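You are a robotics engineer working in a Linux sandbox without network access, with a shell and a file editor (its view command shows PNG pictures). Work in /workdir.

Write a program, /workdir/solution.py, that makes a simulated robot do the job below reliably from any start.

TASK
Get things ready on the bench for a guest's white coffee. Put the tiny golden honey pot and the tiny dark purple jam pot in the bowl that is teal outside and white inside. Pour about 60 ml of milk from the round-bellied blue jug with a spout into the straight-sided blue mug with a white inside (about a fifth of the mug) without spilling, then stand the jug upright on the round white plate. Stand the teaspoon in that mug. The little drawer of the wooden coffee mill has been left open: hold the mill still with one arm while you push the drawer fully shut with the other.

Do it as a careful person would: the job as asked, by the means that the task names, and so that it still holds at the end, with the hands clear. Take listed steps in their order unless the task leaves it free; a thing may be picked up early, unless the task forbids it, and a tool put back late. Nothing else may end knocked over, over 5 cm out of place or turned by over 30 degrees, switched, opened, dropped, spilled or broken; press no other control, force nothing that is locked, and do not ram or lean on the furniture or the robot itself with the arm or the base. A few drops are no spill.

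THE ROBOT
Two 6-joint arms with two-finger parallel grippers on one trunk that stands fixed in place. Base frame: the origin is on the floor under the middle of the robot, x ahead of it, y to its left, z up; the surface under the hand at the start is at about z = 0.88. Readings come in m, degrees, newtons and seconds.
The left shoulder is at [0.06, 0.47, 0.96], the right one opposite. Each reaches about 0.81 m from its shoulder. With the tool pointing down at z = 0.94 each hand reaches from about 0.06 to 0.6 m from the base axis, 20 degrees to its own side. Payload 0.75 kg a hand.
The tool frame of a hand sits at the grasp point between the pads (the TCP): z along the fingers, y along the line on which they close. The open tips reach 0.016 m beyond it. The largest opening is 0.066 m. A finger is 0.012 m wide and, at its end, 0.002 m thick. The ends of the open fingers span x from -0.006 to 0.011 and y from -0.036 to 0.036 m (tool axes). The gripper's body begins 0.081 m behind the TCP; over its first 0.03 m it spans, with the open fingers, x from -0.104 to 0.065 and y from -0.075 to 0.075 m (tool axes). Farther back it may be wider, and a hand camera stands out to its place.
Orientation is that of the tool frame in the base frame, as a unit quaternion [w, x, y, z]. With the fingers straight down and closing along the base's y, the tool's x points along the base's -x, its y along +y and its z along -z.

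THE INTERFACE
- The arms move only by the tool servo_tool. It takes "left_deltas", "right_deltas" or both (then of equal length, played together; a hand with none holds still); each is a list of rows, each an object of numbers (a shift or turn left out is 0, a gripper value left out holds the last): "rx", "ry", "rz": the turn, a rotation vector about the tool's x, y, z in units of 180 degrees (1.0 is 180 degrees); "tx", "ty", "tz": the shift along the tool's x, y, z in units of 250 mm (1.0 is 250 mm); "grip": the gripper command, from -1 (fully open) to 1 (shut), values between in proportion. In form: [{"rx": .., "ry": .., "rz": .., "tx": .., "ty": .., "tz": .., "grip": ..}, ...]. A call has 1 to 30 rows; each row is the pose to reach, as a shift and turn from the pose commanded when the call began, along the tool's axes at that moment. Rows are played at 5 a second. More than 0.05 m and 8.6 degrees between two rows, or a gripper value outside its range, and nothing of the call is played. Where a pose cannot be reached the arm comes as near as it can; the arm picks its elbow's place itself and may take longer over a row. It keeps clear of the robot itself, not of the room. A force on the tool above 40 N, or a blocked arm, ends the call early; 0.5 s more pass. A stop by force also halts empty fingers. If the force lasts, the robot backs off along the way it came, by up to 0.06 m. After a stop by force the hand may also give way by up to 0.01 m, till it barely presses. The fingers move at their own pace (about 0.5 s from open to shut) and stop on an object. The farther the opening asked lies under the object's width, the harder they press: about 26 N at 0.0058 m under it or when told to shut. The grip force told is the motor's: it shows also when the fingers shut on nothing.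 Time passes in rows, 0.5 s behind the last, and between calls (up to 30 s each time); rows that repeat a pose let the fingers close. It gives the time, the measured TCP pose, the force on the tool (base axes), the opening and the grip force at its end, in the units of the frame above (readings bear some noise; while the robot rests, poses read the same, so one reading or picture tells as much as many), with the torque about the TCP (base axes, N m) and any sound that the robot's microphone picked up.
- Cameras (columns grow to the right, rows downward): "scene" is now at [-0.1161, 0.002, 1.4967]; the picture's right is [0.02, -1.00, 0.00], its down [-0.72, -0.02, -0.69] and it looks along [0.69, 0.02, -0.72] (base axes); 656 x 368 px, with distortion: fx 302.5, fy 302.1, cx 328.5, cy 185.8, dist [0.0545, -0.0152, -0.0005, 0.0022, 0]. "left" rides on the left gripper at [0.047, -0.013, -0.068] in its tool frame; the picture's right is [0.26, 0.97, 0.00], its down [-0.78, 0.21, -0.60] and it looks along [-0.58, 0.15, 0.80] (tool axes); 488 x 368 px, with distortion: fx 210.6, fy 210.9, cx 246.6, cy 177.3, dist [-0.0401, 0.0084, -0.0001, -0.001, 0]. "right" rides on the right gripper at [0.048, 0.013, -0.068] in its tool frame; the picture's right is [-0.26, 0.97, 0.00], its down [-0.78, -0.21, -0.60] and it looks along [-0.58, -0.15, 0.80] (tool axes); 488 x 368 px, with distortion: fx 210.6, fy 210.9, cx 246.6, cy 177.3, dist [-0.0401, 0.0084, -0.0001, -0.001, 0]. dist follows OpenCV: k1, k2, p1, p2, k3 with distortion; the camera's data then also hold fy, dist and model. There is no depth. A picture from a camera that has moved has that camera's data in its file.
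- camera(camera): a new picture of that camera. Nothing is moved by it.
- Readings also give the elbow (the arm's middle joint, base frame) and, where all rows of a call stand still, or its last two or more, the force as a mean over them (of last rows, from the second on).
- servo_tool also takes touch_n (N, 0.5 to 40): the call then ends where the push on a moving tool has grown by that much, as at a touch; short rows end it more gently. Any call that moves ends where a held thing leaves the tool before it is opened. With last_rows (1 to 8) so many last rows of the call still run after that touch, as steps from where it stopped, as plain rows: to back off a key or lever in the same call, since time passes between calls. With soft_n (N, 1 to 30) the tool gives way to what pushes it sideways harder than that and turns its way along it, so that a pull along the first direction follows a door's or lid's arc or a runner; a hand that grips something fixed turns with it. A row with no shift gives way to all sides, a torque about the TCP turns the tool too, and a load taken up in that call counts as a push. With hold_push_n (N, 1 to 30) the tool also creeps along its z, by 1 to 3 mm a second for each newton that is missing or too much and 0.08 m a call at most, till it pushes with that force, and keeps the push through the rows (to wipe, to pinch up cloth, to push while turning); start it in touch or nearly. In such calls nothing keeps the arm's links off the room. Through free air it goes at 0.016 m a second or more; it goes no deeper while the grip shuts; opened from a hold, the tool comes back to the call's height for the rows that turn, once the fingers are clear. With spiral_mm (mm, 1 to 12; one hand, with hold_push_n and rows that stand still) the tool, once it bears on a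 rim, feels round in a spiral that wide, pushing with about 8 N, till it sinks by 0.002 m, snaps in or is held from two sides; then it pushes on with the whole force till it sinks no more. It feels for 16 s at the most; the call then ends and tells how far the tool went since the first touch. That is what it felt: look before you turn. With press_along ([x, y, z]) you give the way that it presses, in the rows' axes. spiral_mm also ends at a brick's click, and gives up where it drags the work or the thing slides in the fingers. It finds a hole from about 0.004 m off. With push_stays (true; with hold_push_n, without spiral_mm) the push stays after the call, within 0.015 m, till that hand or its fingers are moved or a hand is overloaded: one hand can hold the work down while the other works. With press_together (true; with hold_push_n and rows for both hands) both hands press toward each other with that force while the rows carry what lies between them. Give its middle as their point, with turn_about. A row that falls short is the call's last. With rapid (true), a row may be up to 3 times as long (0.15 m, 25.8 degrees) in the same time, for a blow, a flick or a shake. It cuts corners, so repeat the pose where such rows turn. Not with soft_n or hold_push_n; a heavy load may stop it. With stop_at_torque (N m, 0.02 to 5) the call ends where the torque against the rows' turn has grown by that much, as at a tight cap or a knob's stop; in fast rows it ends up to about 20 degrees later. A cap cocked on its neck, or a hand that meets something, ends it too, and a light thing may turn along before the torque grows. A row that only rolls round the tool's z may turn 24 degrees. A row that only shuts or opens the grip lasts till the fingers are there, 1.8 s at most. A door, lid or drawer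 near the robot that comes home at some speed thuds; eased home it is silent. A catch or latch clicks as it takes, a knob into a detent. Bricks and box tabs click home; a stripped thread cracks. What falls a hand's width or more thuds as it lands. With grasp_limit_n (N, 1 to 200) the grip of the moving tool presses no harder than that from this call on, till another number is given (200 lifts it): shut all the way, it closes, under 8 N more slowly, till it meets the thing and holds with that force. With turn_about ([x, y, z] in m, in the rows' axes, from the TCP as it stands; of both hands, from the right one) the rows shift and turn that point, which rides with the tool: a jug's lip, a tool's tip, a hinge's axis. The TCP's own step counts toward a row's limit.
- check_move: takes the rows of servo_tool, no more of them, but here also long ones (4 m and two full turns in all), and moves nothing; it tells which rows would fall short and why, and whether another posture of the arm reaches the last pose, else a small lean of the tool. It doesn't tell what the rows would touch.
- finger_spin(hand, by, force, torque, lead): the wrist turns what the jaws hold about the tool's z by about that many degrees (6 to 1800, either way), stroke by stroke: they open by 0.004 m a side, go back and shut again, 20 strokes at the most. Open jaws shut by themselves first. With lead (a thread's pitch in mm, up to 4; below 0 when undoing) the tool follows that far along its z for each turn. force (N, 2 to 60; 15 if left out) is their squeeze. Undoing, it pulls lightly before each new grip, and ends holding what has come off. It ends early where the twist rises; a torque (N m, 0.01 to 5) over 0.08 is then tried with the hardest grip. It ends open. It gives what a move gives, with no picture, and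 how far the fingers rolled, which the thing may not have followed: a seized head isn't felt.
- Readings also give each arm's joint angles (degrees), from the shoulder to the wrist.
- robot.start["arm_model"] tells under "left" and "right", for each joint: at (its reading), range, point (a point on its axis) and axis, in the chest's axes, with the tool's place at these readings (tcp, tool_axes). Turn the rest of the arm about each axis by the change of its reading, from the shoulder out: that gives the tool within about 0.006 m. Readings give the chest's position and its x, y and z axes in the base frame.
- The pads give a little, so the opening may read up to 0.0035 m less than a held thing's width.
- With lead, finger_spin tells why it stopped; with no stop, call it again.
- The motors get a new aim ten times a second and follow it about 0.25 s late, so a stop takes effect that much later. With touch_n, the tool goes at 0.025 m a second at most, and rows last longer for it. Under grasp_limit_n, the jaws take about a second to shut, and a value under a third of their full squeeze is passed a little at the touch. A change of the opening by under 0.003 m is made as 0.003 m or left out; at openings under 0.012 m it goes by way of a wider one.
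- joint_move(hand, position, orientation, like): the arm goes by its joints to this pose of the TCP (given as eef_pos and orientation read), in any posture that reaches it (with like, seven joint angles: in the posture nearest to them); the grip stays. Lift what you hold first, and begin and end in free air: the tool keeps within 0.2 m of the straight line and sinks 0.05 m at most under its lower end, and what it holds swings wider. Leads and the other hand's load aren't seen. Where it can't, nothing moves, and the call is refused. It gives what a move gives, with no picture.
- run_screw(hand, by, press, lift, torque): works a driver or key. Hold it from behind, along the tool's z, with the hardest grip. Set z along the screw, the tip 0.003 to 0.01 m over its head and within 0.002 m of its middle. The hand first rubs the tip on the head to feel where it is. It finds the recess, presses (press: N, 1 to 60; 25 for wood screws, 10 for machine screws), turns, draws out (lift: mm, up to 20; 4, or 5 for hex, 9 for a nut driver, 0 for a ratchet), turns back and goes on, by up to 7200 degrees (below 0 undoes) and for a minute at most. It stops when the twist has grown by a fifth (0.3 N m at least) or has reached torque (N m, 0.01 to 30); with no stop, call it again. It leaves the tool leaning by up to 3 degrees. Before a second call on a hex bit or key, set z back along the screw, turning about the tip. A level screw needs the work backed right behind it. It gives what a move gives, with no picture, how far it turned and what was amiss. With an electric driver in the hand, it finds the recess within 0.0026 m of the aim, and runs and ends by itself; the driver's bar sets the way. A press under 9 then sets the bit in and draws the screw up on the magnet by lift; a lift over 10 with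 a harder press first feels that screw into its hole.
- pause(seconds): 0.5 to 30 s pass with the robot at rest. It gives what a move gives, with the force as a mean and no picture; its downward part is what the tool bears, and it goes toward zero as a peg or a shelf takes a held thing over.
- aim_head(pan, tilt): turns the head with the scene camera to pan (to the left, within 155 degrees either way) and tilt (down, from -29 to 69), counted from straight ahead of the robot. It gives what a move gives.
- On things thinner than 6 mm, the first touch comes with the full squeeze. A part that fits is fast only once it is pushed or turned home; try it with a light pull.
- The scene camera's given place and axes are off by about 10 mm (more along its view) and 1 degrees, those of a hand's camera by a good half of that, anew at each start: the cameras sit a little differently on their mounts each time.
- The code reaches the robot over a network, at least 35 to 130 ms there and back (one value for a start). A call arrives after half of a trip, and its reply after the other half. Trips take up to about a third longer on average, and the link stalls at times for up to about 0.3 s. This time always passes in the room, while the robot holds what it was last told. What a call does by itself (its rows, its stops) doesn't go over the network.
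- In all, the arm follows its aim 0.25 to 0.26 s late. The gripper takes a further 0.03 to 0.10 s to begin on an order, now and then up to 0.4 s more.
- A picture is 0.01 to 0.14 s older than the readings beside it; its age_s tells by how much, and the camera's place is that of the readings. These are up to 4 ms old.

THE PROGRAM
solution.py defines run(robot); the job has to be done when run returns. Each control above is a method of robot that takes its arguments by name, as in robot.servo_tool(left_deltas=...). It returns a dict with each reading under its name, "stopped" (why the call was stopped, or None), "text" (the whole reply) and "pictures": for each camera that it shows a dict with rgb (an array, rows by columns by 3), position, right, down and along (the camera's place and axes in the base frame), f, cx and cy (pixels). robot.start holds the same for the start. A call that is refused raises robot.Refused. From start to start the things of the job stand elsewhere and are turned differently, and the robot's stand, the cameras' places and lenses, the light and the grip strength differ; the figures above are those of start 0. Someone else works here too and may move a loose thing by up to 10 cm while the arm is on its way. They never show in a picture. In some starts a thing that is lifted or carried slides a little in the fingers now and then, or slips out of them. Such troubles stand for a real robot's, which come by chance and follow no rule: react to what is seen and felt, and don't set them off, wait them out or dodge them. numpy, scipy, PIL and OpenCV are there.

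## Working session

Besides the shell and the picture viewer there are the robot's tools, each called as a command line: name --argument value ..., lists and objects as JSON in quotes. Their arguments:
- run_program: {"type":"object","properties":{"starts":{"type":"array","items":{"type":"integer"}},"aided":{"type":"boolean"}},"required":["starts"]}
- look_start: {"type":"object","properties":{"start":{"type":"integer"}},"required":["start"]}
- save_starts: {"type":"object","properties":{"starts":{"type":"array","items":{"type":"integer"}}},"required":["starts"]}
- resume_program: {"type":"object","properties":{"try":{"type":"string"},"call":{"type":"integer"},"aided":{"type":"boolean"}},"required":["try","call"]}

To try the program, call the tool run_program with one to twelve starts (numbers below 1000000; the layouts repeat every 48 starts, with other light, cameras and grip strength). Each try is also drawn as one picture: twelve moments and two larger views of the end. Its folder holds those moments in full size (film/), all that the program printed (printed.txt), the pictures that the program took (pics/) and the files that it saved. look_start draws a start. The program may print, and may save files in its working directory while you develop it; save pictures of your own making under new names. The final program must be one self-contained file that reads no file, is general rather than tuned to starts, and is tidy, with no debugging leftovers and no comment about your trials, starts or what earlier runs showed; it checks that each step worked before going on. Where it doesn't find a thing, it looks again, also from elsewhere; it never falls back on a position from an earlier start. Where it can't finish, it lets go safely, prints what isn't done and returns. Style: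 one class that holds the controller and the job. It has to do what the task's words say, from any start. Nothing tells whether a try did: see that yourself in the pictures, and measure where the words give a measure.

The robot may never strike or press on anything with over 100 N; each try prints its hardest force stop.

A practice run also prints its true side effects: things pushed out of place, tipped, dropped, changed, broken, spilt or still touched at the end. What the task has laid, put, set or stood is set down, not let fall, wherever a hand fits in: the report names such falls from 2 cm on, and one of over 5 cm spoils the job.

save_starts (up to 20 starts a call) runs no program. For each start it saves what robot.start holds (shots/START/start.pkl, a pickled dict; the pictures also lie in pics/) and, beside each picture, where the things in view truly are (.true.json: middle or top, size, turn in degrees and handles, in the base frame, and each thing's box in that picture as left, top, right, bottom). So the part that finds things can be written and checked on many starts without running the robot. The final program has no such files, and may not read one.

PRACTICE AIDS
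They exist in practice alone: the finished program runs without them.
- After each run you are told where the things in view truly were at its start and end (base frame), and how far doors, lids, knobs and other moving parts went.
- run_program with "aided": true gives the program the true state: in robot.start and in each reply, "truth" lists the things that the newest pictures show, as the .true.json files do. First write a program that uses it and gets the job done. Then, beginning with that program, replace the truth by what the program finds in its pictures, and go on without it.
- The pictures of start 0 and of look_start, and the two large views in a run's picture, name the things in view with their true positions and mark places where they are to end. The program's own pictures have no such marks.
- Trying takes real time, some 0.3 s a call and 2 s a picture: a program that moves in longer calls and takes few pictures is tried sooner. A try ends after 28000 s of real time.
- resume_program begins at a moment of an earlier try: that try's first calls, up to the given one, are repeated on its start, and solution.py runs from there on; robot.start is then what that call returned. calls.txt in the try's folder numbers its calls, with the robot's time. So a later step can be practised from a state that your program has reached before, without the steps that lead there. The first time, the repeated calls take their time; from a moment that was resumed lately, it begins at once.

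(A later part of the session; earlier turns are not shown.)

```bash
cd /workdir/dev; cat src/e_handling.py src/d_motion.py
```

```text
    # ------------------------------------------------------------------ finding, picking and placing

    def glance(self, *needed):
        """Check the things' places with the head's camera, and survey the bench if anything is amiss."""
        if not set(needed) <= set(self.known()) or self.troubled or self.register(self.view("scene")).gone:
            self.survey(*needed)

    def survey(self, *needed):
        """Bring the things' places up to date; look again, from elsewhere, for needed ones that are missing."""
        free, self.troubled = [hand for hand in HANDS if self.held(hand) is None], False
        for name in self.doubted:
            self.search([self.view("scene")], name)
        for pan, tilt, closer in ((0, 46, 0.0), (20, 50, 0.12), (-20, 50, 0.2)):
            for hand in HANDS:
                self.park(hand, closer * (hand in free))
            if np.abs(np.subtract(self.now["head pan, tilt"], (pan, tilt))).max() > 1:
                self.now = self.robot.aim_head(pan=pan, tilt=tilt)
            for name in self.doubted:
                self.things[name].pose = None
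            self.doubted.clear()
            views = [self.view(camera) for camera in ["scene"] + free]
            self.locate(views)
            if self.known():
                self.map_clutter(views[0])
            self.debug("places")
            missing = [name for name in needed if name not in self.known()]
            if not missing:
                return
        raise RuntimeError("cannot find the " + " and the ".join(missing))

    def look(self, hand, name=None, doubt_mm=2.0, loads=True, insist=True):
        """Fit a hand's near view to the thing that it goes for, and with loads anew to what the hands carry.

        With insist, the step is broken off if that thing is gone.
        """
        if name is not None:
            self.loosen(name, (doubt_mm, doubt_mm, 0), (0, 0, doubt_mm / 3 * (self.things[name].turns > 1)))
        for load in filter(None, map(self.held, HANDS * loads)):
            self.loosen(load, 2, (1.5, 2.5, 1.5))
        view = self.register(self.view(hand))
        if self.held(hand) == "jug" and self.holds[hand].swing < DANGLING:
            self.check_slide(view)
        if insist and name in view.gone:
            self.miss(name)
        return view

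    def check_slide(self, view):
        """Follow the jug if the fingers or their camera tell that it has moved in them; break off if it has moved far."""
        hand, hold, before = view.camera, self.holds[view.camera], self.own_pose("jug")
        pried = self.width(hand) > hold.width + PRIED
        if pried or view.seen.get("jug", 0) < 0.4:
            if self.find_in_hand(view, "jug") < 0.7 and not pried:
                self.assume("jug", before, 2, 2, holder=hand)
            hold.width = self.width(hand)
        length, angle = apart(np.linalg.inv(self.own_pose("jug")), hold.grasp)
        if length > 0.01 or angle > 10 * DEG:
            self.debug("note", "slid", round(length, 4), round(angle / DEG), view.seen)
            hold.grasp, hold.swing, hold.slid = np.linalg.inv(self.own_pose("jug")), hold.swing + angle, True
            raise RuntimeError("the jug has slid in the fingers")

    def miss(self, name):
        """Break off for a thing that isn't seen in its place, unless a search has already confirmed that place."""
        place, before = self.pose(name)[:3, 3], self.missed.get(name, np.inf)
        self.missed[name] = place
        if np.linalg.norm(place - before) > 0.015:
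            self.doubted.add(name)
            raise RuntimeError(f"the {name} is not where it was")

    def grasp_gaps(self, hand, poses, opening, near):
        """The least clearance at tool poses and on the way in to them."""
        gaps = self.clearance(hand, poses, opening, near=near)
        for back in (0.03, 0.065):
            good = gaps > 0
            gaps[good] = np.minimum(gaps[good], self.clearance(hand, poses[good] @ shift(z=-back), opening, near=near))
        return gaps

    def load_gaps(self, hand, name, grasps, stations, opening):
        """The least clearance of each grasp (rows) for each series (columns) of stations of the held thing."""
        gaps = np.ones((len(grasps), len(stations)))
        owns = np.broadcast_to(np.linalg.inv(grasps)[:, None], gaps.shape + (4, 4))
        for station in np.moveaxis(stations, 1, 0):
            good = gaps > 0
            poses = (station @ grasps[:, None])[good]
            gaps[good] = np.minimum(gaps[good], self.clearance(hand, poses, opening, (name, owns[good])))
        return gaps

    def merit(self, hand, poses, gaps):
        """How good tool poses are: room enough, an elbow that isn't stretched and a short way there."""
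        q = np.nan_to_num(self.solve(hand, poses), nan=-9.0)
        strokes = np.abs(q - self.joints(hand)).max(-1)
        return np.minimum(gaps, ROOM) - 0.001 * strokes - 0.012 * ramp(q[..., 2], 46 * DEG, 22 * DEG)

    def grasp_merits(self, hand, name, stands, grip):
        """The merit of each of a grip's grasps (columns) on a thing at each of some poses (rows)."""
        poses = stands[:, None] @ grip.grasps
        gaps = self.grasp_gaps(hand, poses, grip.opening, (name, "bench"))
        return np.where(gaps > 0, self.merit(hand, poses, gaps) - grip.costs, -1)

    def place_merits(self, hand, name, grasps, place):
        """The merit of each grasp (rows) for each of a place's goals (columns)."""
        goals = self.frame(place.holder) @ place.goals
        poses = goals @ grasps[:, None]
        gaps = self.load_gaps(hand, name, grasps, shift(z=place.above) @ goals[:, None], place.opening)
        free = gaps > 0
        gaps[free] = np.minimum(gaps[free], self.grasp_gaps(hand, poses[free], place.opening, (name, "bench")))
        return np.where(gaps > 0, self.merit(hand, poses, gaps) - place.costs, -1)

    def choose_grasp(self, name, grip, place):
        """The merit, hand and grasp that suit best, both where a thing is and at the place where it is to go."""
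        options = []
        for hand in HANDS:
            merits = self.grasp_merits(hand, name, self.pose(name)[None], grip)[0]
            best = np.argsort(-merits)[:30]
            merits = merits[best] + self.place_merits(hand, name, grip.grasps[best], place).max(1, initial=-1)
            options.append((merits.max(), hand, grip.grasps[best[merits.argmax()]]))
        return max(options, key=lambda option: option[0])

    def clasp(self, hand, name, grasp, grip):
        """Go in to a grasp by sight and close the fingers on the thing."""
        self.opening[hand] = grip.opening
        self.travel(hand, self.pose(name) @ grasp @ shift(z=-0.065))
        if name not in self.look(hand, name, 8.0).seen:
            self.miss(name)
        for back in (0.03, 0.0):
            goal = self.pose(name) @ grasp @ shift(z=-back)
            aside = np.linalg.inv(self.tool(hand)) @ goal
            if np.hypot(*aside[:2, 3]) > 0.003:
                self.reach(hand, goal @ shift(z=-aside[2, 3]), tolerance=0.002)
            self.reach(hand, goal)
            self.look(hand, name, 1.5, insist=back > 0)
        self.settle(hand, self.pose(name) @ grasp, 0.002)
        self.grip(hand, 0.0)
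        self.debug("note", "gripped", name, self.width(hand), self.now[hand + "_gripper_force"])
        if not grip.widths[0] < self.width(hand) < grip.widths[1]:
            self.grip(hand, grip.opening)
            self.doubted.add(name)
            raise RuntimeError(f"the {name} is not between the fingers")

    def lift_off(self, hand):
        """Raise a thing that has just been grasped; first draw it out from under whatever overhangs it."""
        length, heading = grid((0.0, 0.015, 0.03), np.arange(12) * 30 * DEG)
        share, height = np.array([(0.5, 0), (1, 0), (1, 0.01), (1, 0.02), (1, 0.03), (1, 0.045)]).T[..., None]
        poses = shift(share * length * np.cos(heading), share * length * np.sin(heading), height) @ self.tool(hand)
        gaps = self.clearance(hand, poses, self.width(hand), self.load(hand), near=("bench",)).clip(max=0.008)
        best = 0
        if gaps[:, 0].min() < min(gaps[0, 0] - 0.002, 0.003):
            best = np.argmax(gaps[0] + gaps[1:].min(0) - 0.1 * length)
            self.debug("note", "lift off", self.held(hand), length[best], round(heading[best] / DEG), gaps[:, 0].round(3), gaps[:, best].round(3))
            self.slide(hand, shift(z=0.003) @ poses[1, best], 0.15, free=False)
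        self.slide(hand, poses[4, best], 0.3)

    def pick(self, hand, name, grasp, grip):
        """Take a thing, lift it off and see how it sits in the hand."""
        self.clasp(hand, name, grasp, grip)
        self.things[name].taken_from = self.pose(name)[:3, 3]
        own = np.linalg.inv(self.tool(hand)) @ self.pose(name)
        self.assume(name, own, (1, 2, 1), 1.5, holder=hand)
        self.holds[hand] = Record(least=grip.widths[0], width=self.width(hand), grasp=np.linalg.inv(own), swing=0.0,
                                  slid=False)
        self.lift_off(hand)
        self.check_load(hand)
        self.look(hand)

    def check_load(self, hand):
        """Feel by the fingers' opening whether what they hold has slipped out, or the jug has slid."""
        if self.width(hand) < self.holds[hand].least:
            raise RuntimeError(f"the {self.held(hand)} has slipped out")
        if self.held(hand) == "jug" and self.width(hand) > self.holds[hand].width + PRIED:
            self.look(hand)

    def tool_for(self, name, pose):
        """The tool pose that puts a held thing at a pose."""
        return pose @ np.linalg.inv(self.own_pose(name))

    def set_down(self, name, place):
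        """Carry a held thing to the best of a place's goals, lower it by sight and let it go."""
        hand = self.things[name].holder
        merits = self.place_merits(hand, name, np.linalg.inv(self.own_pose(name))[None], place)[0]
        if merits.max(initial=-1) < -0.5:
            raise RuntimeError(f"there is no room to set the {name} down")

        def over(height):
            return self.tool_for(name, shift(z=height) @ self.frame(place.holder) @ place.goals[merits.argmax()])

        self.travel(hand, over(place.above))
        self.look(hand, place.holder, 8.0)
        self.settle(hand, over(place.above), 0.004)
        self.reach(hand, over(0.012), tolerance=0.003)
        self.look(hand, place.holder)
        self.settle(hand, over(0.012), 0.0015)
        self.check_load(hand)
        self.slide(hand, over(-0.002), 0.12, free=False)
        pose = np.linalg.inv(self.frame(place.holder)) @ self.pose(name)
        self.debug("note", "set down", name, (pose[:3, 3] / MM).round(1), pose[:3, 2].round(2))
        self.grip(hand, place.opening)
        self.assume(name, pose, (3, 3, 1), (1, 1, 3), place.holder)
        self.withdraw(hand)

    def move(self, name, grip, place):
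        """Take a thing, unless it is in a hand already, and set it down at a place."""
        if self.things[name].holder not in HANDS:
            merit, hand, grasp = self.choose_grasp(name, grip, place)
            self.debug("note", "choose", name, hand, round(merit, 4), (grasp[:3, 2]).round(2), (grasp[:3, 0]).round(2))
            if merit < -0.5:
                raise RuntimeError(f"no hand has room to move the {name}")
            self.pick(hand, name, grasp, grip)
        hand = self.things[name].holder
        self.set_down(name, place)
        return hand

    def bench_place(self, name, opening):
        """Free places on the bench round a thing; nearer ones cost less."""
        steps = np.array([-105, -70, -45, -30, -15, 0, 15, 30, 45, 70, 105]) * MM
        x, y, heading = grid(steps, steps, np.arange(18) * 20 * DEG)
        thing = self.things[name]
        here = thing.taken_from if thing.holder in HANDS else self.pose(name)[:3, 3]
        goals = shift(here[0] + x, here[1] + y, BENCH) @ turn("z", heading)
        centres = moved(goals, thing.balls[:, :3])
        gaps = (self.distance(centres, self.others(name)) - thing.balls[:, 3]).min(1)
        inside = np.median(centres[..., 0], 1) - self.bench_front
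        free = (gaps > 0.012) & (inside > -0.005)
        costs = 0.04 * np.hypot(x, y) + 0.004 * ramp(gaps, 0.03, 0.012) + 0.004 * ramp(inside, 0.02, -0.005)
        return Record(holder=None, goals=goals[free], costs=costs[free], above=0.04, opening=opening)

    def rearrange(self, name, grip, merits):
        """Move a thing on the bench to where it has the best merits for what comes next."""
        place = self.bench_place(name, grip.opening)
        place.costs = place.costs - 2 * merits(place.goals)
        best = np.argsort(place.costs)[:80]
        place.goals, place.costs = place.goals[best], place.costs[best]
        self.look(self.move(name, grip, place), name)
    # ------------------------------------------------------------------ clearance

    def arm_balls(self, hand, q, width, load=None):
        """Centres and radii of balls that cover an arm; those of its load and its fingers come first."""
        base = self.base(hand)
        elbow, tool = self.links(base, q + self.state[self.slot[hand + " joints"]])
        carried, own = (self.things[load[0]].balls, load[1]) if load else (np.zeros((0, 4)), np.eye(4))
        finger = FINGER_BALLS + (0, width / 2, 0, 0)
        balls = np.r_[finger, finger * (1, -1, 1, 1), HAND_BALLS]
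        along = np.arange(6)[:, None] / 6
        upper = base[:3, 3] + (elbow[..., None, :3, 3] - base[:3, 3]) * along[2:]
        centres = [moved(tool @ own, carried[:, :3]), moved(tool, balls[:, :3]), moved(elbow, along * (0, 0, FOREARM)), upper]
        return np.concatenate(centres, -2), np.r_[carried[:, 3], balls[:, 3], LINK_RADII]

    def distance(self, points, names, clutter=True):
        """Distance from points to the named things and to the clutter on the bench."""
        result = np.full(points.shape[:-1], 1.0, np.float32)
        points = points.astype(np.float32)
        if clutter and self.clutter is not None:
            cells = np.clip(np.int32((points[..., :2] - self.clutter.origin) / self.clutter.cell + 0.5),
                            0, np.array(self.clutter.gap.shape) - 1)
            gap = self.clutter.gap[cells[..., 0], cells[..., 1]]
            result = np.hypot(gap, np.maximum(points[..., 2] - BENCH - self.clutter.height, 0))
        for name in names:
            pose = self.pose(name).astype(np.float32)
            local = (points - pose[:3, 3]) @ pose[:3, :3]
            close = np.abs(local).max(-1) < (0.32 if name == "mill" else 0.19)
            x, y, z = local[close].T
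            for cx, cy, hx, hy, rounding, low, high, wall in self.things[name].solids.astype(np.float32):
                side = np.hypot(np.maximum(np.abs(x - cx) - hx, 0), np.maximum(np.abs(y - cy) - hy, 0)) - rounding
                side = np.maximum(side, -side - wall) if wall else side
                rise = np.maximum(low - z, z - high)
                gap = np.hypot(np.maximum(side, 0), np.maximum(rise, 0)) + np.minimum(np.maximum(side, rise), 0)
< truncated lines 266-275 >
...np.ones((9, 9))) > 0
        odd = self.sample(np.float32((view.maps["bench"] < 0.3) & ~explained & ~self.screen(view)), pixels) > 0.5
        self.bench_front = min([self.bench_front] + [self.pose(name)[0, 3] for name in self.known()
                                                     if self.things[name].holder is None])
        odd[xs < self.bench_front] = False
        odd = cv2.morphologyEx(np.uint8(odd), cv2.MORPH_OPEN, np.ones((4, 4)))
        self.clutter = Record(origin=origin, cell=cell, height=0.055,
                              gap=cv2.distanceTransform(1 - odd, cv2.DIST_L2, 5) * cell - 0.002)
        self.debug("clutter")

    def clearance(self, hand, poses, opening, load=None, near=(), later=()):
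        """The smallest gap round an arm at each tool pose; a joint near its stop counts as a small gap.

        load is a held thing's name with its pose in the tool frame. The fingers and the load may
        touch what is named in near, which may include "bench". later holds tool poses at
        which the other arm is going to be, if not where it is.
        """
        q = self.solve(hand, poses)
        reached = ~np.isnan(q[..., 0])
        result, q = np.full(reached.shape, -1.0), q[reached]
        if not len(q):
            return result
        load = load and (load[0], np.broadcast_to(load[1], poses.shape)[reached])
        centres, radii = self.arm_balls(hand, q, opening, load)
        count = len(radii) - len(HAND_BALLS) - len(LINK_RADII)
        names = [name for name in self.known()
                 if self.things[name].holder not in HANDS and (load is None or name != load[0])]
        gaps = np.c_[self.distance(centres[:, :count], [name for name in names if name not in near]),
                     self.distance(centres[:, count:], names)]
        above = centres[..., 2] - BENCH
        above[:, :count] += "bench" in near
        gaps = np.minimum(gaps, above) - radii
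        other = HANDS[hand == "left"]
        for posture in self.solve(other, later) if len(later) else [self.joints(other)]:
            for centre, radius in zip(*self.arm_balls(other, posture, self.width(other), self.load(other))):
                if np.linalg.norm(centres[:, -12] - centre, axis=-1).min() < 0.45:
                    gaps = np.minimum(gaps, np.linalg.norm(centres - centre, axis=-1) - radii - radius - 0.015)
        stops = np.minimum(q - JOINT_LOW, JOINT_HIGH - q) * (0.1, 0.1, 0.06, 0.1, 0.14, 0.1)
        result[reached] = np.minimum(gaps.min(-1), stops.min(-1))
        return result

    def load(self, hand):
        name = self.held(hand)
        return name and (name, self.own_pose(name))

    # ------------------------------------------------------------------ moving

    @staticmethod
    def line(start, goal, step=0.01):
        """Tool poses along the straight way, without its start."""
        length, angle = apart(start, goal)
        count = int(max(length, 0.16 * angle) / step) + 1
        shares = np.arange(1, count + 1)[:, None] / count
        poses = shift(*(start[:3, 3] + shares * (goal - start)[:3, 3]).T)
        swing = Rotation.from_matrix(goal[:3, :3] @ start[:3, :3].T).as_rotvec()
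        poses[:, :3, :3] = Rotation.from_rotvec(shares * swing).as_matrix() @ start[:3, :3]
        return poses

    def route(self, hand, goal, upright=False):
        """A free way of the tool to a pose; with upright the tool turns about the vertical only."""
        start, load = self.tool(hand, np.clip(self.joints(hand), JOINT_LOW + DEG, JOINT_HIGH - DEG)), self.load(hand)
        opening = max(self.width(hand), self.opening[hand])
        ends = np.array([start, goal])
        end_gaps = self.clearance(hand, ends, opening, load)

        def passable(poses, margin):
            away = np.linalg.norm(poses[:, None, :3, 3] - ends[:, :3, 3], axis=-1)
            needed = np.minimum((end_gaps - 0.003 + 0.2 * away).min(1), margin)
            return self.clearance(hand, poses, opening, load) > np.maximum(needed, -0.03)

        def leg(first, last):
            """The straight way, or where the joints can't follow that, the way on which they turn evenly."""
            poses = self.line(first, last)
            q = self.solve(hand, np.r_[first[None], poses])
            if np.abs(np.diff(q, axis=0)).max() < 25 * DEG:
                return poses
            if not upright and not np.isnan(q[[0, -1]]).any():
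                return self.tool(hand, np.linspace(q[0], q[-1], int(np.abs(q[-1] - q[0]).max() / (2 * DEG)) + 2)[1:])

        nodes = np.array([start, goal, shift(z=0.06) @ start, shift(z=0.06) @ goal])
        for margin, count, scatter in ((0.025, 60, 1.0), (0.022, 300, 1.4), (0.018, 600, 1.8), (0.013, 800, 2.0),
                                       (0.008, 800, 2.5)):
            straight = self.line(start, goal, 0.003)
            picks = self.random.integers(len(straight), size=count)
            extra = straight[picks]
            swings = self.random.normal(size=(count, 3)) * scatter * ((0, 0, 0.5) if upright else (0.25, 0.25, 0.5))
            swings[:, 2] += 2 * np.pi * picks / len(straight) * self.random.choice((-1, 0, 0, 1), count) * (scatter > 1)
            extra[:, :3, :3] = Rotation.from_rotvec(swings).as_matrix() @ extra[:, :3, :3]
            extra[:, :3, 3] += self.random.normal(size=(count, 3)) * scatter * 0.05 + (0, 0, 0.04 * scatter)
            extra[:, :2, 3] += (SHOULDER[hand] - extra[:, :3, 3])[:, :2] * self.random.random((count, 1)) * 0.1 * scatter
            nodes = np.concatenate([nodes, extra[passable(extra, margin) & (extra[:, 0, 3] > 0.16)]])
            lengths, angles = apart(nodes[:, None], nodes[None])
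            q = self.solve(hand, nodes)
            strokes = np.nan_to_num(np.abs(q[:, None] - q).max(-1), nan=9.0)
            costs = np.maximum(lengths, 0.3 * angles) + 0.05 * strokes + 0.02
            costs[(strokes > 150 * DEG) | (angles > 170 * DEG)] = np.inf if upright else 3.0
            cleared = {}
            for _ in range(200):
                totals, before = dijkstra(costs, indices=1, return_predecessors=True)
                if np.isinf(totals[0]):
                    break
                path, node = [], 0
                while node != 1:
                    edge = (node, before[node])
                    if edge not in cleared:
                        poses = leg(*nodes[list(edge)])
                        if poses is None or not passable(poses, margin).all():
                            costs[edge] = costs[edge[::-1]] = np.inf
                            break
                        cleared[edge] = poses
                    path.append(cleared[edge])
                    node = edge[1]
                else:
                    return np.concatenate(path)
        raise RuntimeError(f"the {hand} arm has no free way")

    def lag(self, hand, q, rising):
        """How far from their command friction and weight leave the joints, by the way they last turned."""
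        elbow, tool = self.links(np.eye(4), q)
        lever = np.hypot(*(tool @ shift(z=-0.12))[:2, 3]) + 0.6 * np.hypot(*elbow[:2, 3])
        usual = np.where(rising, (-0.22, 0.15, 0, -0.22, -0.22, -0.22), (0.22, 0.5 + 3.5 * lever, 0.8, 0.22, 0.22, 0.22))
        return usual * DEG + np.where(rising, *self.trim[hand])

    def place_joints(self, hand, q):
        """Go to joint angles by the robot's own joint move, which also sets the command anew."""
        pose = self.read_tool(hand, q)
        self.now = self.robot.joint_move(
            hand=hand, position=pose[:3, 3].tolist(),
            orientation=np.roll(Rotation.from_matrix(pose[:3, :3]).as_quat(), 1).tolist(),
            like=np.insert(q * SENSE[hand] / DEG, 2, 0).tolist())
        self.command[hand] = self.joints(hand) if self.now["stopped"] else q

    def play(self, hand, commands):
        """Send joint commands as rows of tool poses; after a stop the arm is left at ease where it is."""
        for part in np.split(commands, range(30, len(commands), 30)):
            steps = np.linalg.inv(self.read_tool(hand, self.command[hand])) @ self.read_tool(hand, part)
            values = np.c_[steps[:, :3, 3] / 0.25, Rotation.from_matrix(steps[:, :3, :3]).as_rotvec() / np.pi,
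                           np.full(len(part), 1 - 2 * self.opening[hand] / OPEN)]
            rows = [dict(zip(("tx", "ty", "tz", "rx", "ry", "rz", "grip"), row)) for row in values.tolist()]
            self.now = self.robot.servo_tool(**{hand + "_deltas": rows})
            self.command[hand], stopped = part[-1], self.now["stopped"]
            if stopped:
                q = self.joints(hand)
                self.place_joints(hand, q - (self.lag(hand, q, True) + self.lag(hand, q, False)) / 2)
                raise RuntimeError(f"the {hand} arm was {stopped.split(';')[0]}")

    def take_turns(self, start, wanted):
        """Joint angles along a way on which a stretched arm never lifts its shoulder while its elbow bends.

        With a heavy load, the friction of that move reads as a force that stops the arm.
        """
        steps, nod = [start], 0.15 * DEG
        for i, q in enumerate(wanted):
            change = q - steps[-1]
            if steps[-1][2] > self.stretched or change[1] > 0 or change[2] < -nod:
                steps.append(q)
            elif np.abs(change).max() > 2 * DEG or i == len(wanted) - 1:
                for goal in np.linspace(steps[-1], q, int(change[2] / (3.5 * DEG)) + 2)[1:]:
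                    lifted = goal - nod * np.eye(6)[1]
                    lifted[2] = min(steps[-1][2], goal[2]) - nod
                    steps += [lifted, lifted, goal, goal]
        return np.array(steps[1:])

    def lead(self, hand, wanted, pace):
        """Move through joint angles, leading each joint by its lag."""
        if self.held(hand) == "jug":
            wanted = self.take_turns(self.joints(hand), wanted)
        commands, rising, anchor = [self.command[hand]], self.rising[hand], self.joints(hand)
        for q in wanted:
            moving = np.abs(q - anchor) > 0.1 * DEG
            rising, anchor = np.where(moving, q > anchor, rising), np.where(moving, q, anchor)
            commands.append(q - self.lag(hand, q, rising))
        commands = np.array(commands)
        given, true = self.read_tool(hand, commands), self.tool(hand, np.r_[self.joints(hand)[None], wanted])
        strokes = np.abs(np.diff(commands, axis=0)).max(1)
        efforts = [strokes / (13 * DEG), 1.5 * (strokes == 0)]
        for poses, share in ((given, 1.0), (true, pace)):
            lengths, angles = apart(poses[1:], poses[:-1])
            efforts += [lengths / (0.045 * share), angles / (7.8 * DEG * share)]
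        efforts = np.r_[0, np.cumsum(np.max(efforts, 0) + 1e-6)]
        marks = np.linspace(0, efforts[-1], int(efforts[-1]) + 2)[1:]
        if len(marks) > 3:
            marks = np.r_[0.4 * marks[0], marks[:-1], 0.3 * marks[-2] + 0.7 * marks[-1], marks[-1]]
        self.rising[hand] = rising
        self.play(hand, np.array([np.interp(marks, efforts, joint) for joint in commands.T]).T)

    def follow(self, hand, path, pace=1.0, free=True):
        """Move along true tool poses. In free air the lag is learned, and a stop by friction is gone through slowly."""
        wanted = self.solve(hand, path)
        if np.isnan(wanted).any():
            raise RuntimeError(f"the {hand} arm does not reach")
        for stops in range(3):
            try:
                self.lead(hand, wanted, pace / (1 + stops))
                break
            except RuntimeError as trouble:
                if stops == 2 or not free or "force" not in str(trouble) or self.joints(hand)[2] > 50 * DEG:
                    raise
                self.stretched = 52 * DEG
                wanted = wanted[np.abs(wanted - self.joints(hand)).max(1).argmin():]
        if free:
            rising, misses = self.rising[hand], np.clip(self.joints(hand) - wanted[-1], -1.5 * DEG, 1.5 * DEG)
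            self.trim[hand] = np.clip(self.trim[hand] + [misses * rising, misses * ~rising], -3.5 * DEG, 3.5 * DEG)

    def settle(self, hand, goal, tolerance):
        """Take out what is left between the tool and its goal, unless the bench holds the fingertips up."""
        tolerance += 0.0015 * ramp(self.joints(hand)[2], 60 * DEG, 35 * DEG)
        for _ in range(3):
            tool = self.tool(hand)
            if self.now[hand + "_ft_force"][2] > 14 and (tool @ shift(*TIP))[2, 3] < BENCH + 0.008:
                goal = shift(z=max(tool[2, 3] - goal[2, 3], 0)) @ goal
            length, angle = apart(tool, goal)
            if max(length, 0.08 * angle) < tolerance:
                break
            self.follow(hand, goal[None])
        self.debug("settle", hand, ((self.tool(hand) - goal)[:3, 3] / MM).round(1), (self.trim[hand] / DEG).round(1).tolist())

    def slide(self, hand, goal, pace, free=True):
        """Move straight toward a tool pose."""
        self.follow(hand, self.line(self.tool(hand), goal, 0.003), pace, free)

    def reach(self, hand, goal, tolerance=0.0015):
        self.slide(hand, goal, 0.4)
        self.settle(hand, goal, tolerance)

    def withdraw(self, hand):
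        """Draw the fingers back along themselves, as far as the arm can."""
        path = self.tool(hand) @ shift(z=-np.arange(1, 15) * 0.005)
        path = path[np.cumsum(np.isnan(self.solve(hand, path)[:, 0])) == 0]
        if len(path):
            self.follow(hand, path, 0.4, free=False)

    def travel(self, hand, goal, tolerance=0.008):
        """Move to a tool pose by a free way; the jug tips no more than it does at the ends, and goes gently."""
        load = self.held(hand)
        self.follow(hand, self.route(hand, goal, upright=load == "jug"), {None: 1.0, "jug": 0.5}.get(load, 0.75))
        self.settle(hand, goal, tolerance)

    def grip(self, hand, opening):
        self.opening[hand] = opening
        self.play(hand, self.command[hand][None])

    @staticmethod
    def lookout(hand, closer=0.0):
        """Where a hand waits: out of the head's sight, with its camera on the middle of the bench."""
        side = 1 if hand == "left" else -1
        return shift(0.27, (0.36 - closer) * side, BENCH + 0.29) @ pointing((150 * closer - 62) * DEG * side, 18 * DEG)

    def park(self, hand, closer=0.0):
        """Go to the lookout; a hand with the jug goes near it and keeps the jug upright."""
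        goal, load = self.lookout(hand, closer), self.load(hand)
        if load and load[0] == "jug":
            goals = self.tool_for("jug", shift(0.3, goal[1, 3], BENCH + 0.1) @ turn("z", np.arange(12) * 30 * DEG))
            goal = goals[self.merit(hand, goals, self.clearance(hand, goals, self.width(hand), load)).argmax()]
        if apart(self.tool(hand), goal)[0] > 0.05:
            self.travel(hand, goal, 0.05)
        if not load and self.opening[hand] < OPEN:
            self.grip(hand, OPEN)
```

```bash
cd /workdir/dev; cat src/a_head.py src/b_state.py
```

```text
"""Get the bench ready for a guest's white coffee with a two-armed robot.

Every thing of the job is a small 3-D model. Its outline is fitted to the pictures, and one
Kalman filter holds the things' poses together with the errors of the cameras and the arms.
Grasps and paths are chosen by inverse kinematics and a clearance check on those models.
Lengths are in metres and angles in radians unless a name or a comment says otherwise.
"""
from itertools import product
from types import SimpleNamespace as Record

import cv2
import numpy as np
from scipy.sparse.csgraph import dijkstra
from scipy.spatial.transform import Rotation

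MM = 0.001
DEG = np.pi / 180
BENCH = 0.88
HANDS = ("left", "right")

# The arms. Joint angles are kept in the right arm's sense of turning.
SHOULDER = {"left": np.array([0.06, 0.47, 0.96]), "right": np.array([0.06, -0.47, 0.96])}
SENSE = {"left": np.array([-1, 1, 1, -1, 1, -1]), "right": np.ones(6)}
UPPER_ARM, ELBOW_SET, FOREARM, HAND = 0.30585, 11.23 * DEG, 0.3, 0.2
JOINT_LOW = np.array([-170, -100, 18, -168, 12, -171]) * DEG
JOINT_HIGH = np.array([170, 67, 172, 168, 123, 171]) * DEG
OPEN = 0.066
TIP = np.array([0.0025, 0.0, 0.016])

# Balls (x, y, z, radius in mm, tool frame) that cover a finger from its pad, and the hand;
# radii of balls along the forearm from the elbow, and along the upper arm.
FINGER_BALLS = np.array([[2.5, 1, 11, 5], [2.5, 3, 1, 7], [2, 6, -14, 10], [2, 10, -34, 15],
                         [0, 13, -60, 22]]) * MM
HAND_BALLS = np.array([[0, y, -103, 27] for y in (-52, -26, 0, 26, 52)]
                      + [[47, 0, -76, 26], [42, 0, -102, 24], [-82, 0, -108, 30], [-45, 0, -110, 22],
                         [0, 0, -140, 38], [0, 0, -172, 36], [0, 0, -200, 42]]) * MM
LINK_RADII = np.array([60, 50, 40, 32, 32, 38, 35, 35, 40, 55]) * MM

# Outer radius over height (mm) of the round things.
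JUG_WALL = [(25, 0), (30, 8), (33.4, 20), (36.7, 33), (36.5, 46), (33.2, 60), (30.6, 70),
            (28.8, 80), (29.6, 90), (30.6, 100)]
JUG_LIP, JUG_LOOP, JUG_BELLY = np.array([[-0.039, 0.0, 0.1], [0.048, 0.0, 0.05], [0.0, 0.0, 0.04]])
MUG_RADIUS, MUG_FLOOR, MUG_RIM = 0.0333, 0.006, 0.088
HOPPER_RADIUS, HOPPER_RIM = 0.053, 0.165
MILL_CORNER, MILL_LID, DRAWER_FRONT, DRAWER_TRAVEL = 0.084, 0.104, 0.063, 0.076
BOWL_FLOOR, PLATE_FLOOR = 0.009, 0.005
SPOON_TIP = np.array([0.0227, 0.0, 0.0104])
MILK_ML = 60
REST_TILT = 36 * DEG
ROOM = 0.014
PRIED = 0.0007
DANGLING = 45 * DEG


def ramp(x, zero, one):
    return np.clip((x - zero) / (one - zero), 0, 1)


def shift(x=0.0, y=0.0, z=0.0):
    """Pose (or array of poses) that only shifts."""
    x, y, z = np.broadcast_arrays(x, y, z)
    pose = np.tile(np.eye(4), x.shape + (1, 1))
    pose[..., 0, 3], pose[..., 1, 3], pose[..., 2, 3] = x, y, z
    return pose


def turn(axis, angle):
    """Pose (or array of poses) that only turns, about "x", "y" or "z"."""
    i, j = {"x": (1, 2), "y": (2, 0), "z": (0, 1)}[axis]
    pose = np.tile(np.eye(4), np.shape(angle) + (1, 1))
    pose[..., i, i] = pose[..., j, j] = np.cos(angle)
    pose[..., j, i] = np.sin(angle)
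    pose[..., i, j] = -np.sin(angle)
    return pose


def nudge(vector):
    """Pose from a shift and a rotation vector."""
    pose = np.eye(4)
    pose[:3, :3] = cv2.Rodrigues(np.array(vector[3:6], float))[0]
    pose[:3, 3] = vector[:3]
    return pose


def pointing(heading, lean, roll=0.0):
    """Tool that leans from straight down toward a heading; it closes level at roll 0 and pi."""
    return turn("z", heading) @ turn("y", np.pi - np.asarray(lean)) @ turn("z", roll)


def fingertips(x, z, heading, lean, roll):
    """Tool that points so, with the middle of its fingertips at x and z."""
    return shift(x, 0.0, z) @ pointing(heading, lean, roll) @ shift(*-TIP)


def moved(pose, points):
    return points @ np.swapaxes(pose[..., :3, :3], -1, -2) + pose[..., None, :3, 3]


def heading_of(pose):
    return np.arctan2(pose[..., 1, 0] - pose[..., 0, 1], pose[..., 0, 0] + pose[..., 1, 1])


def apart(a, b):
    """Distance and angle between poses."""
    cosine = (np.einsum("...ij,...ij->...", a[..., :3, :3], b[..., :3, :3]) - 1) / 2
    return np.linalg.norm(a[..., :3, 3] - b[..., :3, 3], axis=-1), np.arccos(np.clip(cosine, -1, 1))


def tilt_of(pose):
    return np.arccos(np.clip(pose[2, 2], -1, 1))


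def grid(*axes):
    """All combinations of the axes' values, as one flat array for each axis."""
    return np.array(list(product(*axes)), float).T


def ring(radius, z, count=32):
    angle = np.arange(count) * 2 * np.pi / count
    return np.c_[radius * np.cos(angle), radius * np.sin(angle), np.full(count, z)]


def lathe(colour, rings):
    return [(colour, np.r_[low, high]) for low, high in zip(rings, rings[1:])]


def block(colour, xs, ys, zs):
    return [(colour, np.array(list(product(xs, ys, zs)), float))]


def tube(colour, path, radius):
    ball = np.r_[ring(0.7, -0.7, 8), ring(1, 0, 8), ring(0.7, 0.7, 8), [[0, 0, 1], [0, 0, -1]]]
    return lathe(colour, [ball * radius + point for point in path])


def thing_models():
    """The things of the job, in mm, with their feet at z = 0.

    pieces: convex, coloured point sets in drawing order ("any" hides and has no colour).
    solids: upright rounded boxes (x, y, half x, half y, rounding, bottom, top, wall if hollow).
    balls: balls (x, y, z, radius) that cover the thing while it is carried.
    blob: colour, height and radius of the patch by which the thing is first spotted.
    turns: how many headings to try; a handle, the spoon's bowl and the crank point along x.
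    """
    def rings(wall):
        return [ring(*point) for point in wall]

    def pot(colour):
        return Record(
            pieces=lathe(colour, rings([(18.1, 1), (19.6, 32)]))
            + lathe("any", rings([(20.5, 32), (20.5, 40.5)])) + [("white", ring(19.3, 41))],
            solids=[(0, 0, 0, 0, 21, 0, 41)], balls=[(0, 0, 14, 23), (0, 0, 28, 23)],
            blob=("white", 41, 19), turns=1)

    jug = rings(JUG_WALL)
    for points in jug:
        side = np.arctan2(points[:, 1], -points[:, 0])
        points[:, 0] -= 8.5 * np.exp(-(side / 0.33) ** 2) * ramp(points[:, 2], 70, 100) ** 2
    jug_handle = [(26, 0, 87), (52, 0, 89), (68, 0, 79), (71.4, 0, 62), (59.4, 0, 41.5), (35.5, 0, 24)]
    mug_handle = [(38, 0, 73), (60, 0, 72), (68.3, 0, 64), (69, 0, 36.5), (61, 0, 25), (40, 0, 18)]
    drawer_handle = [(-20, -60, 50), (-20, -80, 50), (-13, -88, 50), (13, -88, 50), (20, -80, 50),
                     (20, -60, 50)]
    models = {
        "plate": Record(
            pieces=[("white", ring(110.2, 18, 48))],
            solids=[(0, 0, 0, 0, 110, 0, 22)], blob=("white", 18, 110), turns=1),
        "bowl": Record(
            pieces=lathe("teal", rings([(30, 0), (49, 12), (59, 28), (66.7, 45), (72, 62)]))
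            + [("white", ring(69.5, 62))],
            solids=[(0, 0, 0, 0, 73, 40, 63, 11), (0, 0, 0, 0, 66, 22, 40, 15), (0, 0, 0, 0, 55, 0, 22, 13)],
            blob=("white", 62, 70), turns=1),
        "mug": Record(
            pieces=tube("blue", mug_handle, (4.6, 5.5, 4.6))
            + lathe("blue", rings([(34, 0), (37.6, 6), (38.6, 87.5)])) + [("white", ring(35.2, 87.5))],
            solids=[(0, 0, 0, 0, 39, 0, 88, 4), (55, 0, 15, 0, 6, 14, 78)],
            blob=("white", 88, 35), turns=24),
        "jug": Record(
            pieces=tube("blue", jug_handle, (3.8, 6.5, 3.8)) + lathe("blue", jug)
            + [("any", ring(25, 100))],
            solids=[(0, 0, 0, 0, 37, 0, 64), (-4, 0, 4, 0, 31, 64, 100), (50, 0, 19, 0, 7, 20, 94)],
            balls=[(0, 0, 21, 33), (0, 0, 40, 37), (0, 0, 62, 32), (0, 0, 85, 33), (56, 0, 74, 21), (50, 0, 44, 20)],
            blob=("blue", 55, 45), turns=24),
        "mill": Record(
            pieces=block("wood", (-74, 74), (-74, 74), (0, 10))
            + block("wood", (-59.3, 59.3), (-59.3, 59.3), (10, 99))
            + block("wood", (-66.5, 66.5), (-66.5, 66.5), (99, 108.3))
            + lathe("any", rings([(16, 112), (42.7, 129), (53.5, 165)])) + [("gold", ring(53.5, 165))]
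            + tube("any", [(0, 60, 110), (0, 60, 180), (0, 0, 188), (0, 0, 198), (85, 0, 198)], 7)
            + tube("any", [(85, 0, 210), (85, 0, 238)], 13),
            solids=[(0, 0, 75, 75, 0, 0, 11), (0, 0, 60, 60, 0, 0, 99), (0, 0, 67, 67, 0, 99, 109),
                    (0, 60, 0, 0, 7, 109, 190), (0, 30, 0, 30, 7, 178, 194), (0, 0, 0, 0, 9, 109, 206),
                    (42, 0, 42, 0, 8, 191, 205), (85, 0, 0, 0, 14, 200, 255),
                    (0, 0, 0, 0, 54, 150, 165, 4), (0, 0, 0, 0, 49, 125, 150, 5)],
            blob=("wood", 60, 80), turns=24),
        "drawer": Record(
            pieces=block("wood", (-43.9, 43.9), (-57.5, 0), (21.7, 72.3))
            + tube("any", drawer_handle, 4),
            solids=[(0, -29, 44, 29, 0, 21, 73), (0, -75, 21, 14, 4, 45, 55)], blob=None, turns=1),
        "honey": pot("gold"),
        "jam": pot("purple"),
        "spoon": Record(
            pieces=[("steel", np.array([[-116.4, -4.4, 3], [-116.4, 4.4, 3], [-22, -2.1, 13], [-22, 2.1, 13]])),
                    ("steel", ring(1, 10.4) * (22.7, 14, 1))],
            solids=[(-46, 0, 58, 0, 13, 0, 14)],
            balls=[(7, 0, 8, 16), (-8, 0, 8, 15)] + [(x, 0, 8, 8) for x in range(-30, -115, -14)],
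            blob=("steel", 10, 16), turns=48),
    }
    for name, model in models.items():
        model.sure = 0.3
        model.pieces = [(colour, points * MM) for colour, points in model.pieces]
        model.solids = np.array([(solid + (0,))[:8] for solid in model.solids]) * MM
        model.balls = np.array(getattr(model, "balls", [])) * MM
    return models


class CoffeeJob:
    """The controller and the job."""

    def __init__(self, robot):
        self.robot = robot
        self.now = robot.start
        self.random = np.random.default_rng(0)
        self.things = thing_models()
        self.clutter = None
        self.bench_front = np.inf
        self.gain = {}
        self.bench_colour = {}
        self.mount = {}
        self.last_view = {}
        self.uncalibrated = set(HANDS)
        self.doubted = set()
        self.missed = {}
        self.troubled = False
        self.command = {}
        self.opening = {hand: OPEN for hand in HANDS}
        self.holds = {}
        self.rising = {hand: np.ones(6, bool) for hand in HANDS}
        self.trim = {hand: np.zeros((2, 6)) for hand in HANDS}
        self.stretched = 43 * DEG
        self.poured = Record(ml=0.0, last=0.0, tilt=46 * DEG)

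        def spread(shift_mm, turn_deg):
            return np.r_[np.broadcast_to(shift_mm, 3) * MM, np.broadcast_to(turn_deg, 3) * DEG]

        blocks = {"scene": spread((6, 6, 12), 0.8)}
        for hand in HANDS:
            blocks[hand] = spread((4.5, 4.5, 7), 0.5)
            blocks[hand + " base"] = spread(2.5, 0.5)
            blocks[hand + " joints"] = np.array([0.8, 0.7, 0.8, 2.5, 1.8, 1.5]) * DEG
        for name, thing in self.things.items():
            blocks[name] = spread(1, 1)
            thing.pose, thing.holder = None, None
        self.slot = {name: np.arange(6 * i, 6 * i + 6) for i, name in enumerate(blocks)}
        self.state = np.zeros(6 * len(blocks))
        self.covariance = np.diag(np.concatenate(list(blocks.values())) ** 2)

    # ------------------------------------------------------------------ kinematics and state

    def joints(self, hand):
        return np.delete(self.now[hand + "_joint angles"], 2) * DEG * SENSE[hand]

    def width(self, hand):
        return self.now[hand + "_width"]

    @staticmethod
    def links(base, q):
        """Elbow frame and tool pose of an arm that stands on a base pose."""
        elbow = base @ turn("z", q[..., 0]) @ turn("y", q[..., 1] + ELBOW_SET) @ shift(z=UPPER_ARM)
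        elbow = elbow @ turn("y", q[..., 2] - ELBOW_SET)
        wrist = elbow @ shift(z=FOREARM) @ turn("z", q[..., 3]) @ turn("y", q[..., 4])
        return elbow, wrist @ turn("z", q[..., 5]) @ shift(z=HAND)

    def read_tool(self, hand, q):
        """Tool pose as the robot itself reckons it."""
        return self.links(shift(*SHOULDER[hand]), q)[1]

    def base(self, hand):
        return shift(*SHOULDER[hand]) @ nudge(self.state[self.slot[hand + " base"]])

    def tool(self, hand, q=None):
        """True tool pose at the joint readings q, by the calibration so far."""
        q = self.joints(hand) if q is None else q
        return self.links(self.base(hand), q + self.state[self.slot[hand + " joints"]])[1]

    def solve(self, hand, poses):
        """Joint readings that give true tool poses; NaN where the arm doesn't reach."""
        local = np.linalg.inv(self.base(hand)) @ poses
        x, y, z = np.moveaxis((local @ shift(z=-HAND))[..., :3, 3], -1, 0)
        square = x * x + y * y + z * z
        bend = np.arccos(np.clip((square - UPPER_ARM ** 2 - FOREARM ** 2) / (2 * UPPER_ARM * FOREARM), -1, 1))
        lift = np.arctan2(np.hypot(x, y), z) - np.arctan2(FOREARM * np.sin(bend), UPPER_ARM + FOREARM * np.cos(bend))
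        waist = np.arctan2(y, x)
        wrist = turn("y", -lift - bend) @ turn("z", -waist) @ local
        q = np.stack([waist, lift - ELBOW_SET, bend + ELBOW_SET,
                      np.arctan2(wrist[..., 1, 2], wrist[..., 0, 2]),
                      np.arccos(np.clip(wrist[..., 2, 2], -1, 1)),
                      np.arctan2(wrist[..., 2, 1], -wrist[..., 2, 0])], -1)
        q = q - self.state[self.slot[hand + " joints"]]
        return np.where(((q > JOINT_LOW) & (q < JOINT_HIGH)).all(-1, keepdims=True), q, np.nan)

    def known(self):
        return [name for name, thing in self.things.items()
                if thing.pose is not None and self.things.get(thing.holder, thing).pose is not None]

    def own_pose(self, name):
        """A thing's pose in the frame of what holds it: the room, a hand or another thing."""
        return self.things[name].pose @ nudge(self.state[self.slot[name]])

    def frame(self, holder):
        return np.eye(4) if holder is None else self.tool(holder) if holder in HANDS else self.pose(holder)

    def pose(self, name):
        return self.frame(self.things[name].holder) @ self.own_pose(name)

    def held(self, hand):
        return next((name for name in self.known() if self.things[name].holder == hand), None)

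    def assume(self, name, pose, shift_mm, turn_deg, holder=None):
        """Start a thing's estimate anew, with these spreads along and about its own axes."""
        self.things[name].pose, self.things[name].holder = pose, holder
        slot = self.slot[name]
        self.state[slot] = self.covariance[slot] = self.covariance[:, slot] = 0
        self.loosen(name, shift_mm, turn_deg)

    def forget(self, name):
        self.things[name].pose = self.things[name].holder = None

    def loosen(self, name, shift_mm, turn_deg):
        spread = np.r_[np.broadcast_to(shift_mm, 3) * MM, np.broadcast_to(turn_deg, 3) * DEG]
        self.covariance[self.slot[name], self.slot[name]] += spread ** 2 + 1e-12

    def sensitivity(self, pose_of, names):
        """How a pose shifts and turns in the room with the named blocks of the state."""
        back = np.linalg.inv(pose_of())
        result = np.zeros((6, len(self.state)))
        for i in np.concatenate([self.slot[name] for name in names]):
            self.state[i] += 1e-6
            step = pose_of() @ back
            self.state[i] -= 1e-6
            result[:, i] = np.r_[step[:3, 3], step[2, 1], step[0, 2], step[1, 0]] / 1e-6
        return result

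    def blocks_of(self, name):
        """The blocks of the state on which the pose of a camera or a thing depends."""
        holder = name if name in HANDS else self.things[name].holder if name in self.things else None
        if holder in HANDS:
            return [name, holder + " base", holder + " joints"]
        return [name] if holder is None else [name, holder]
```

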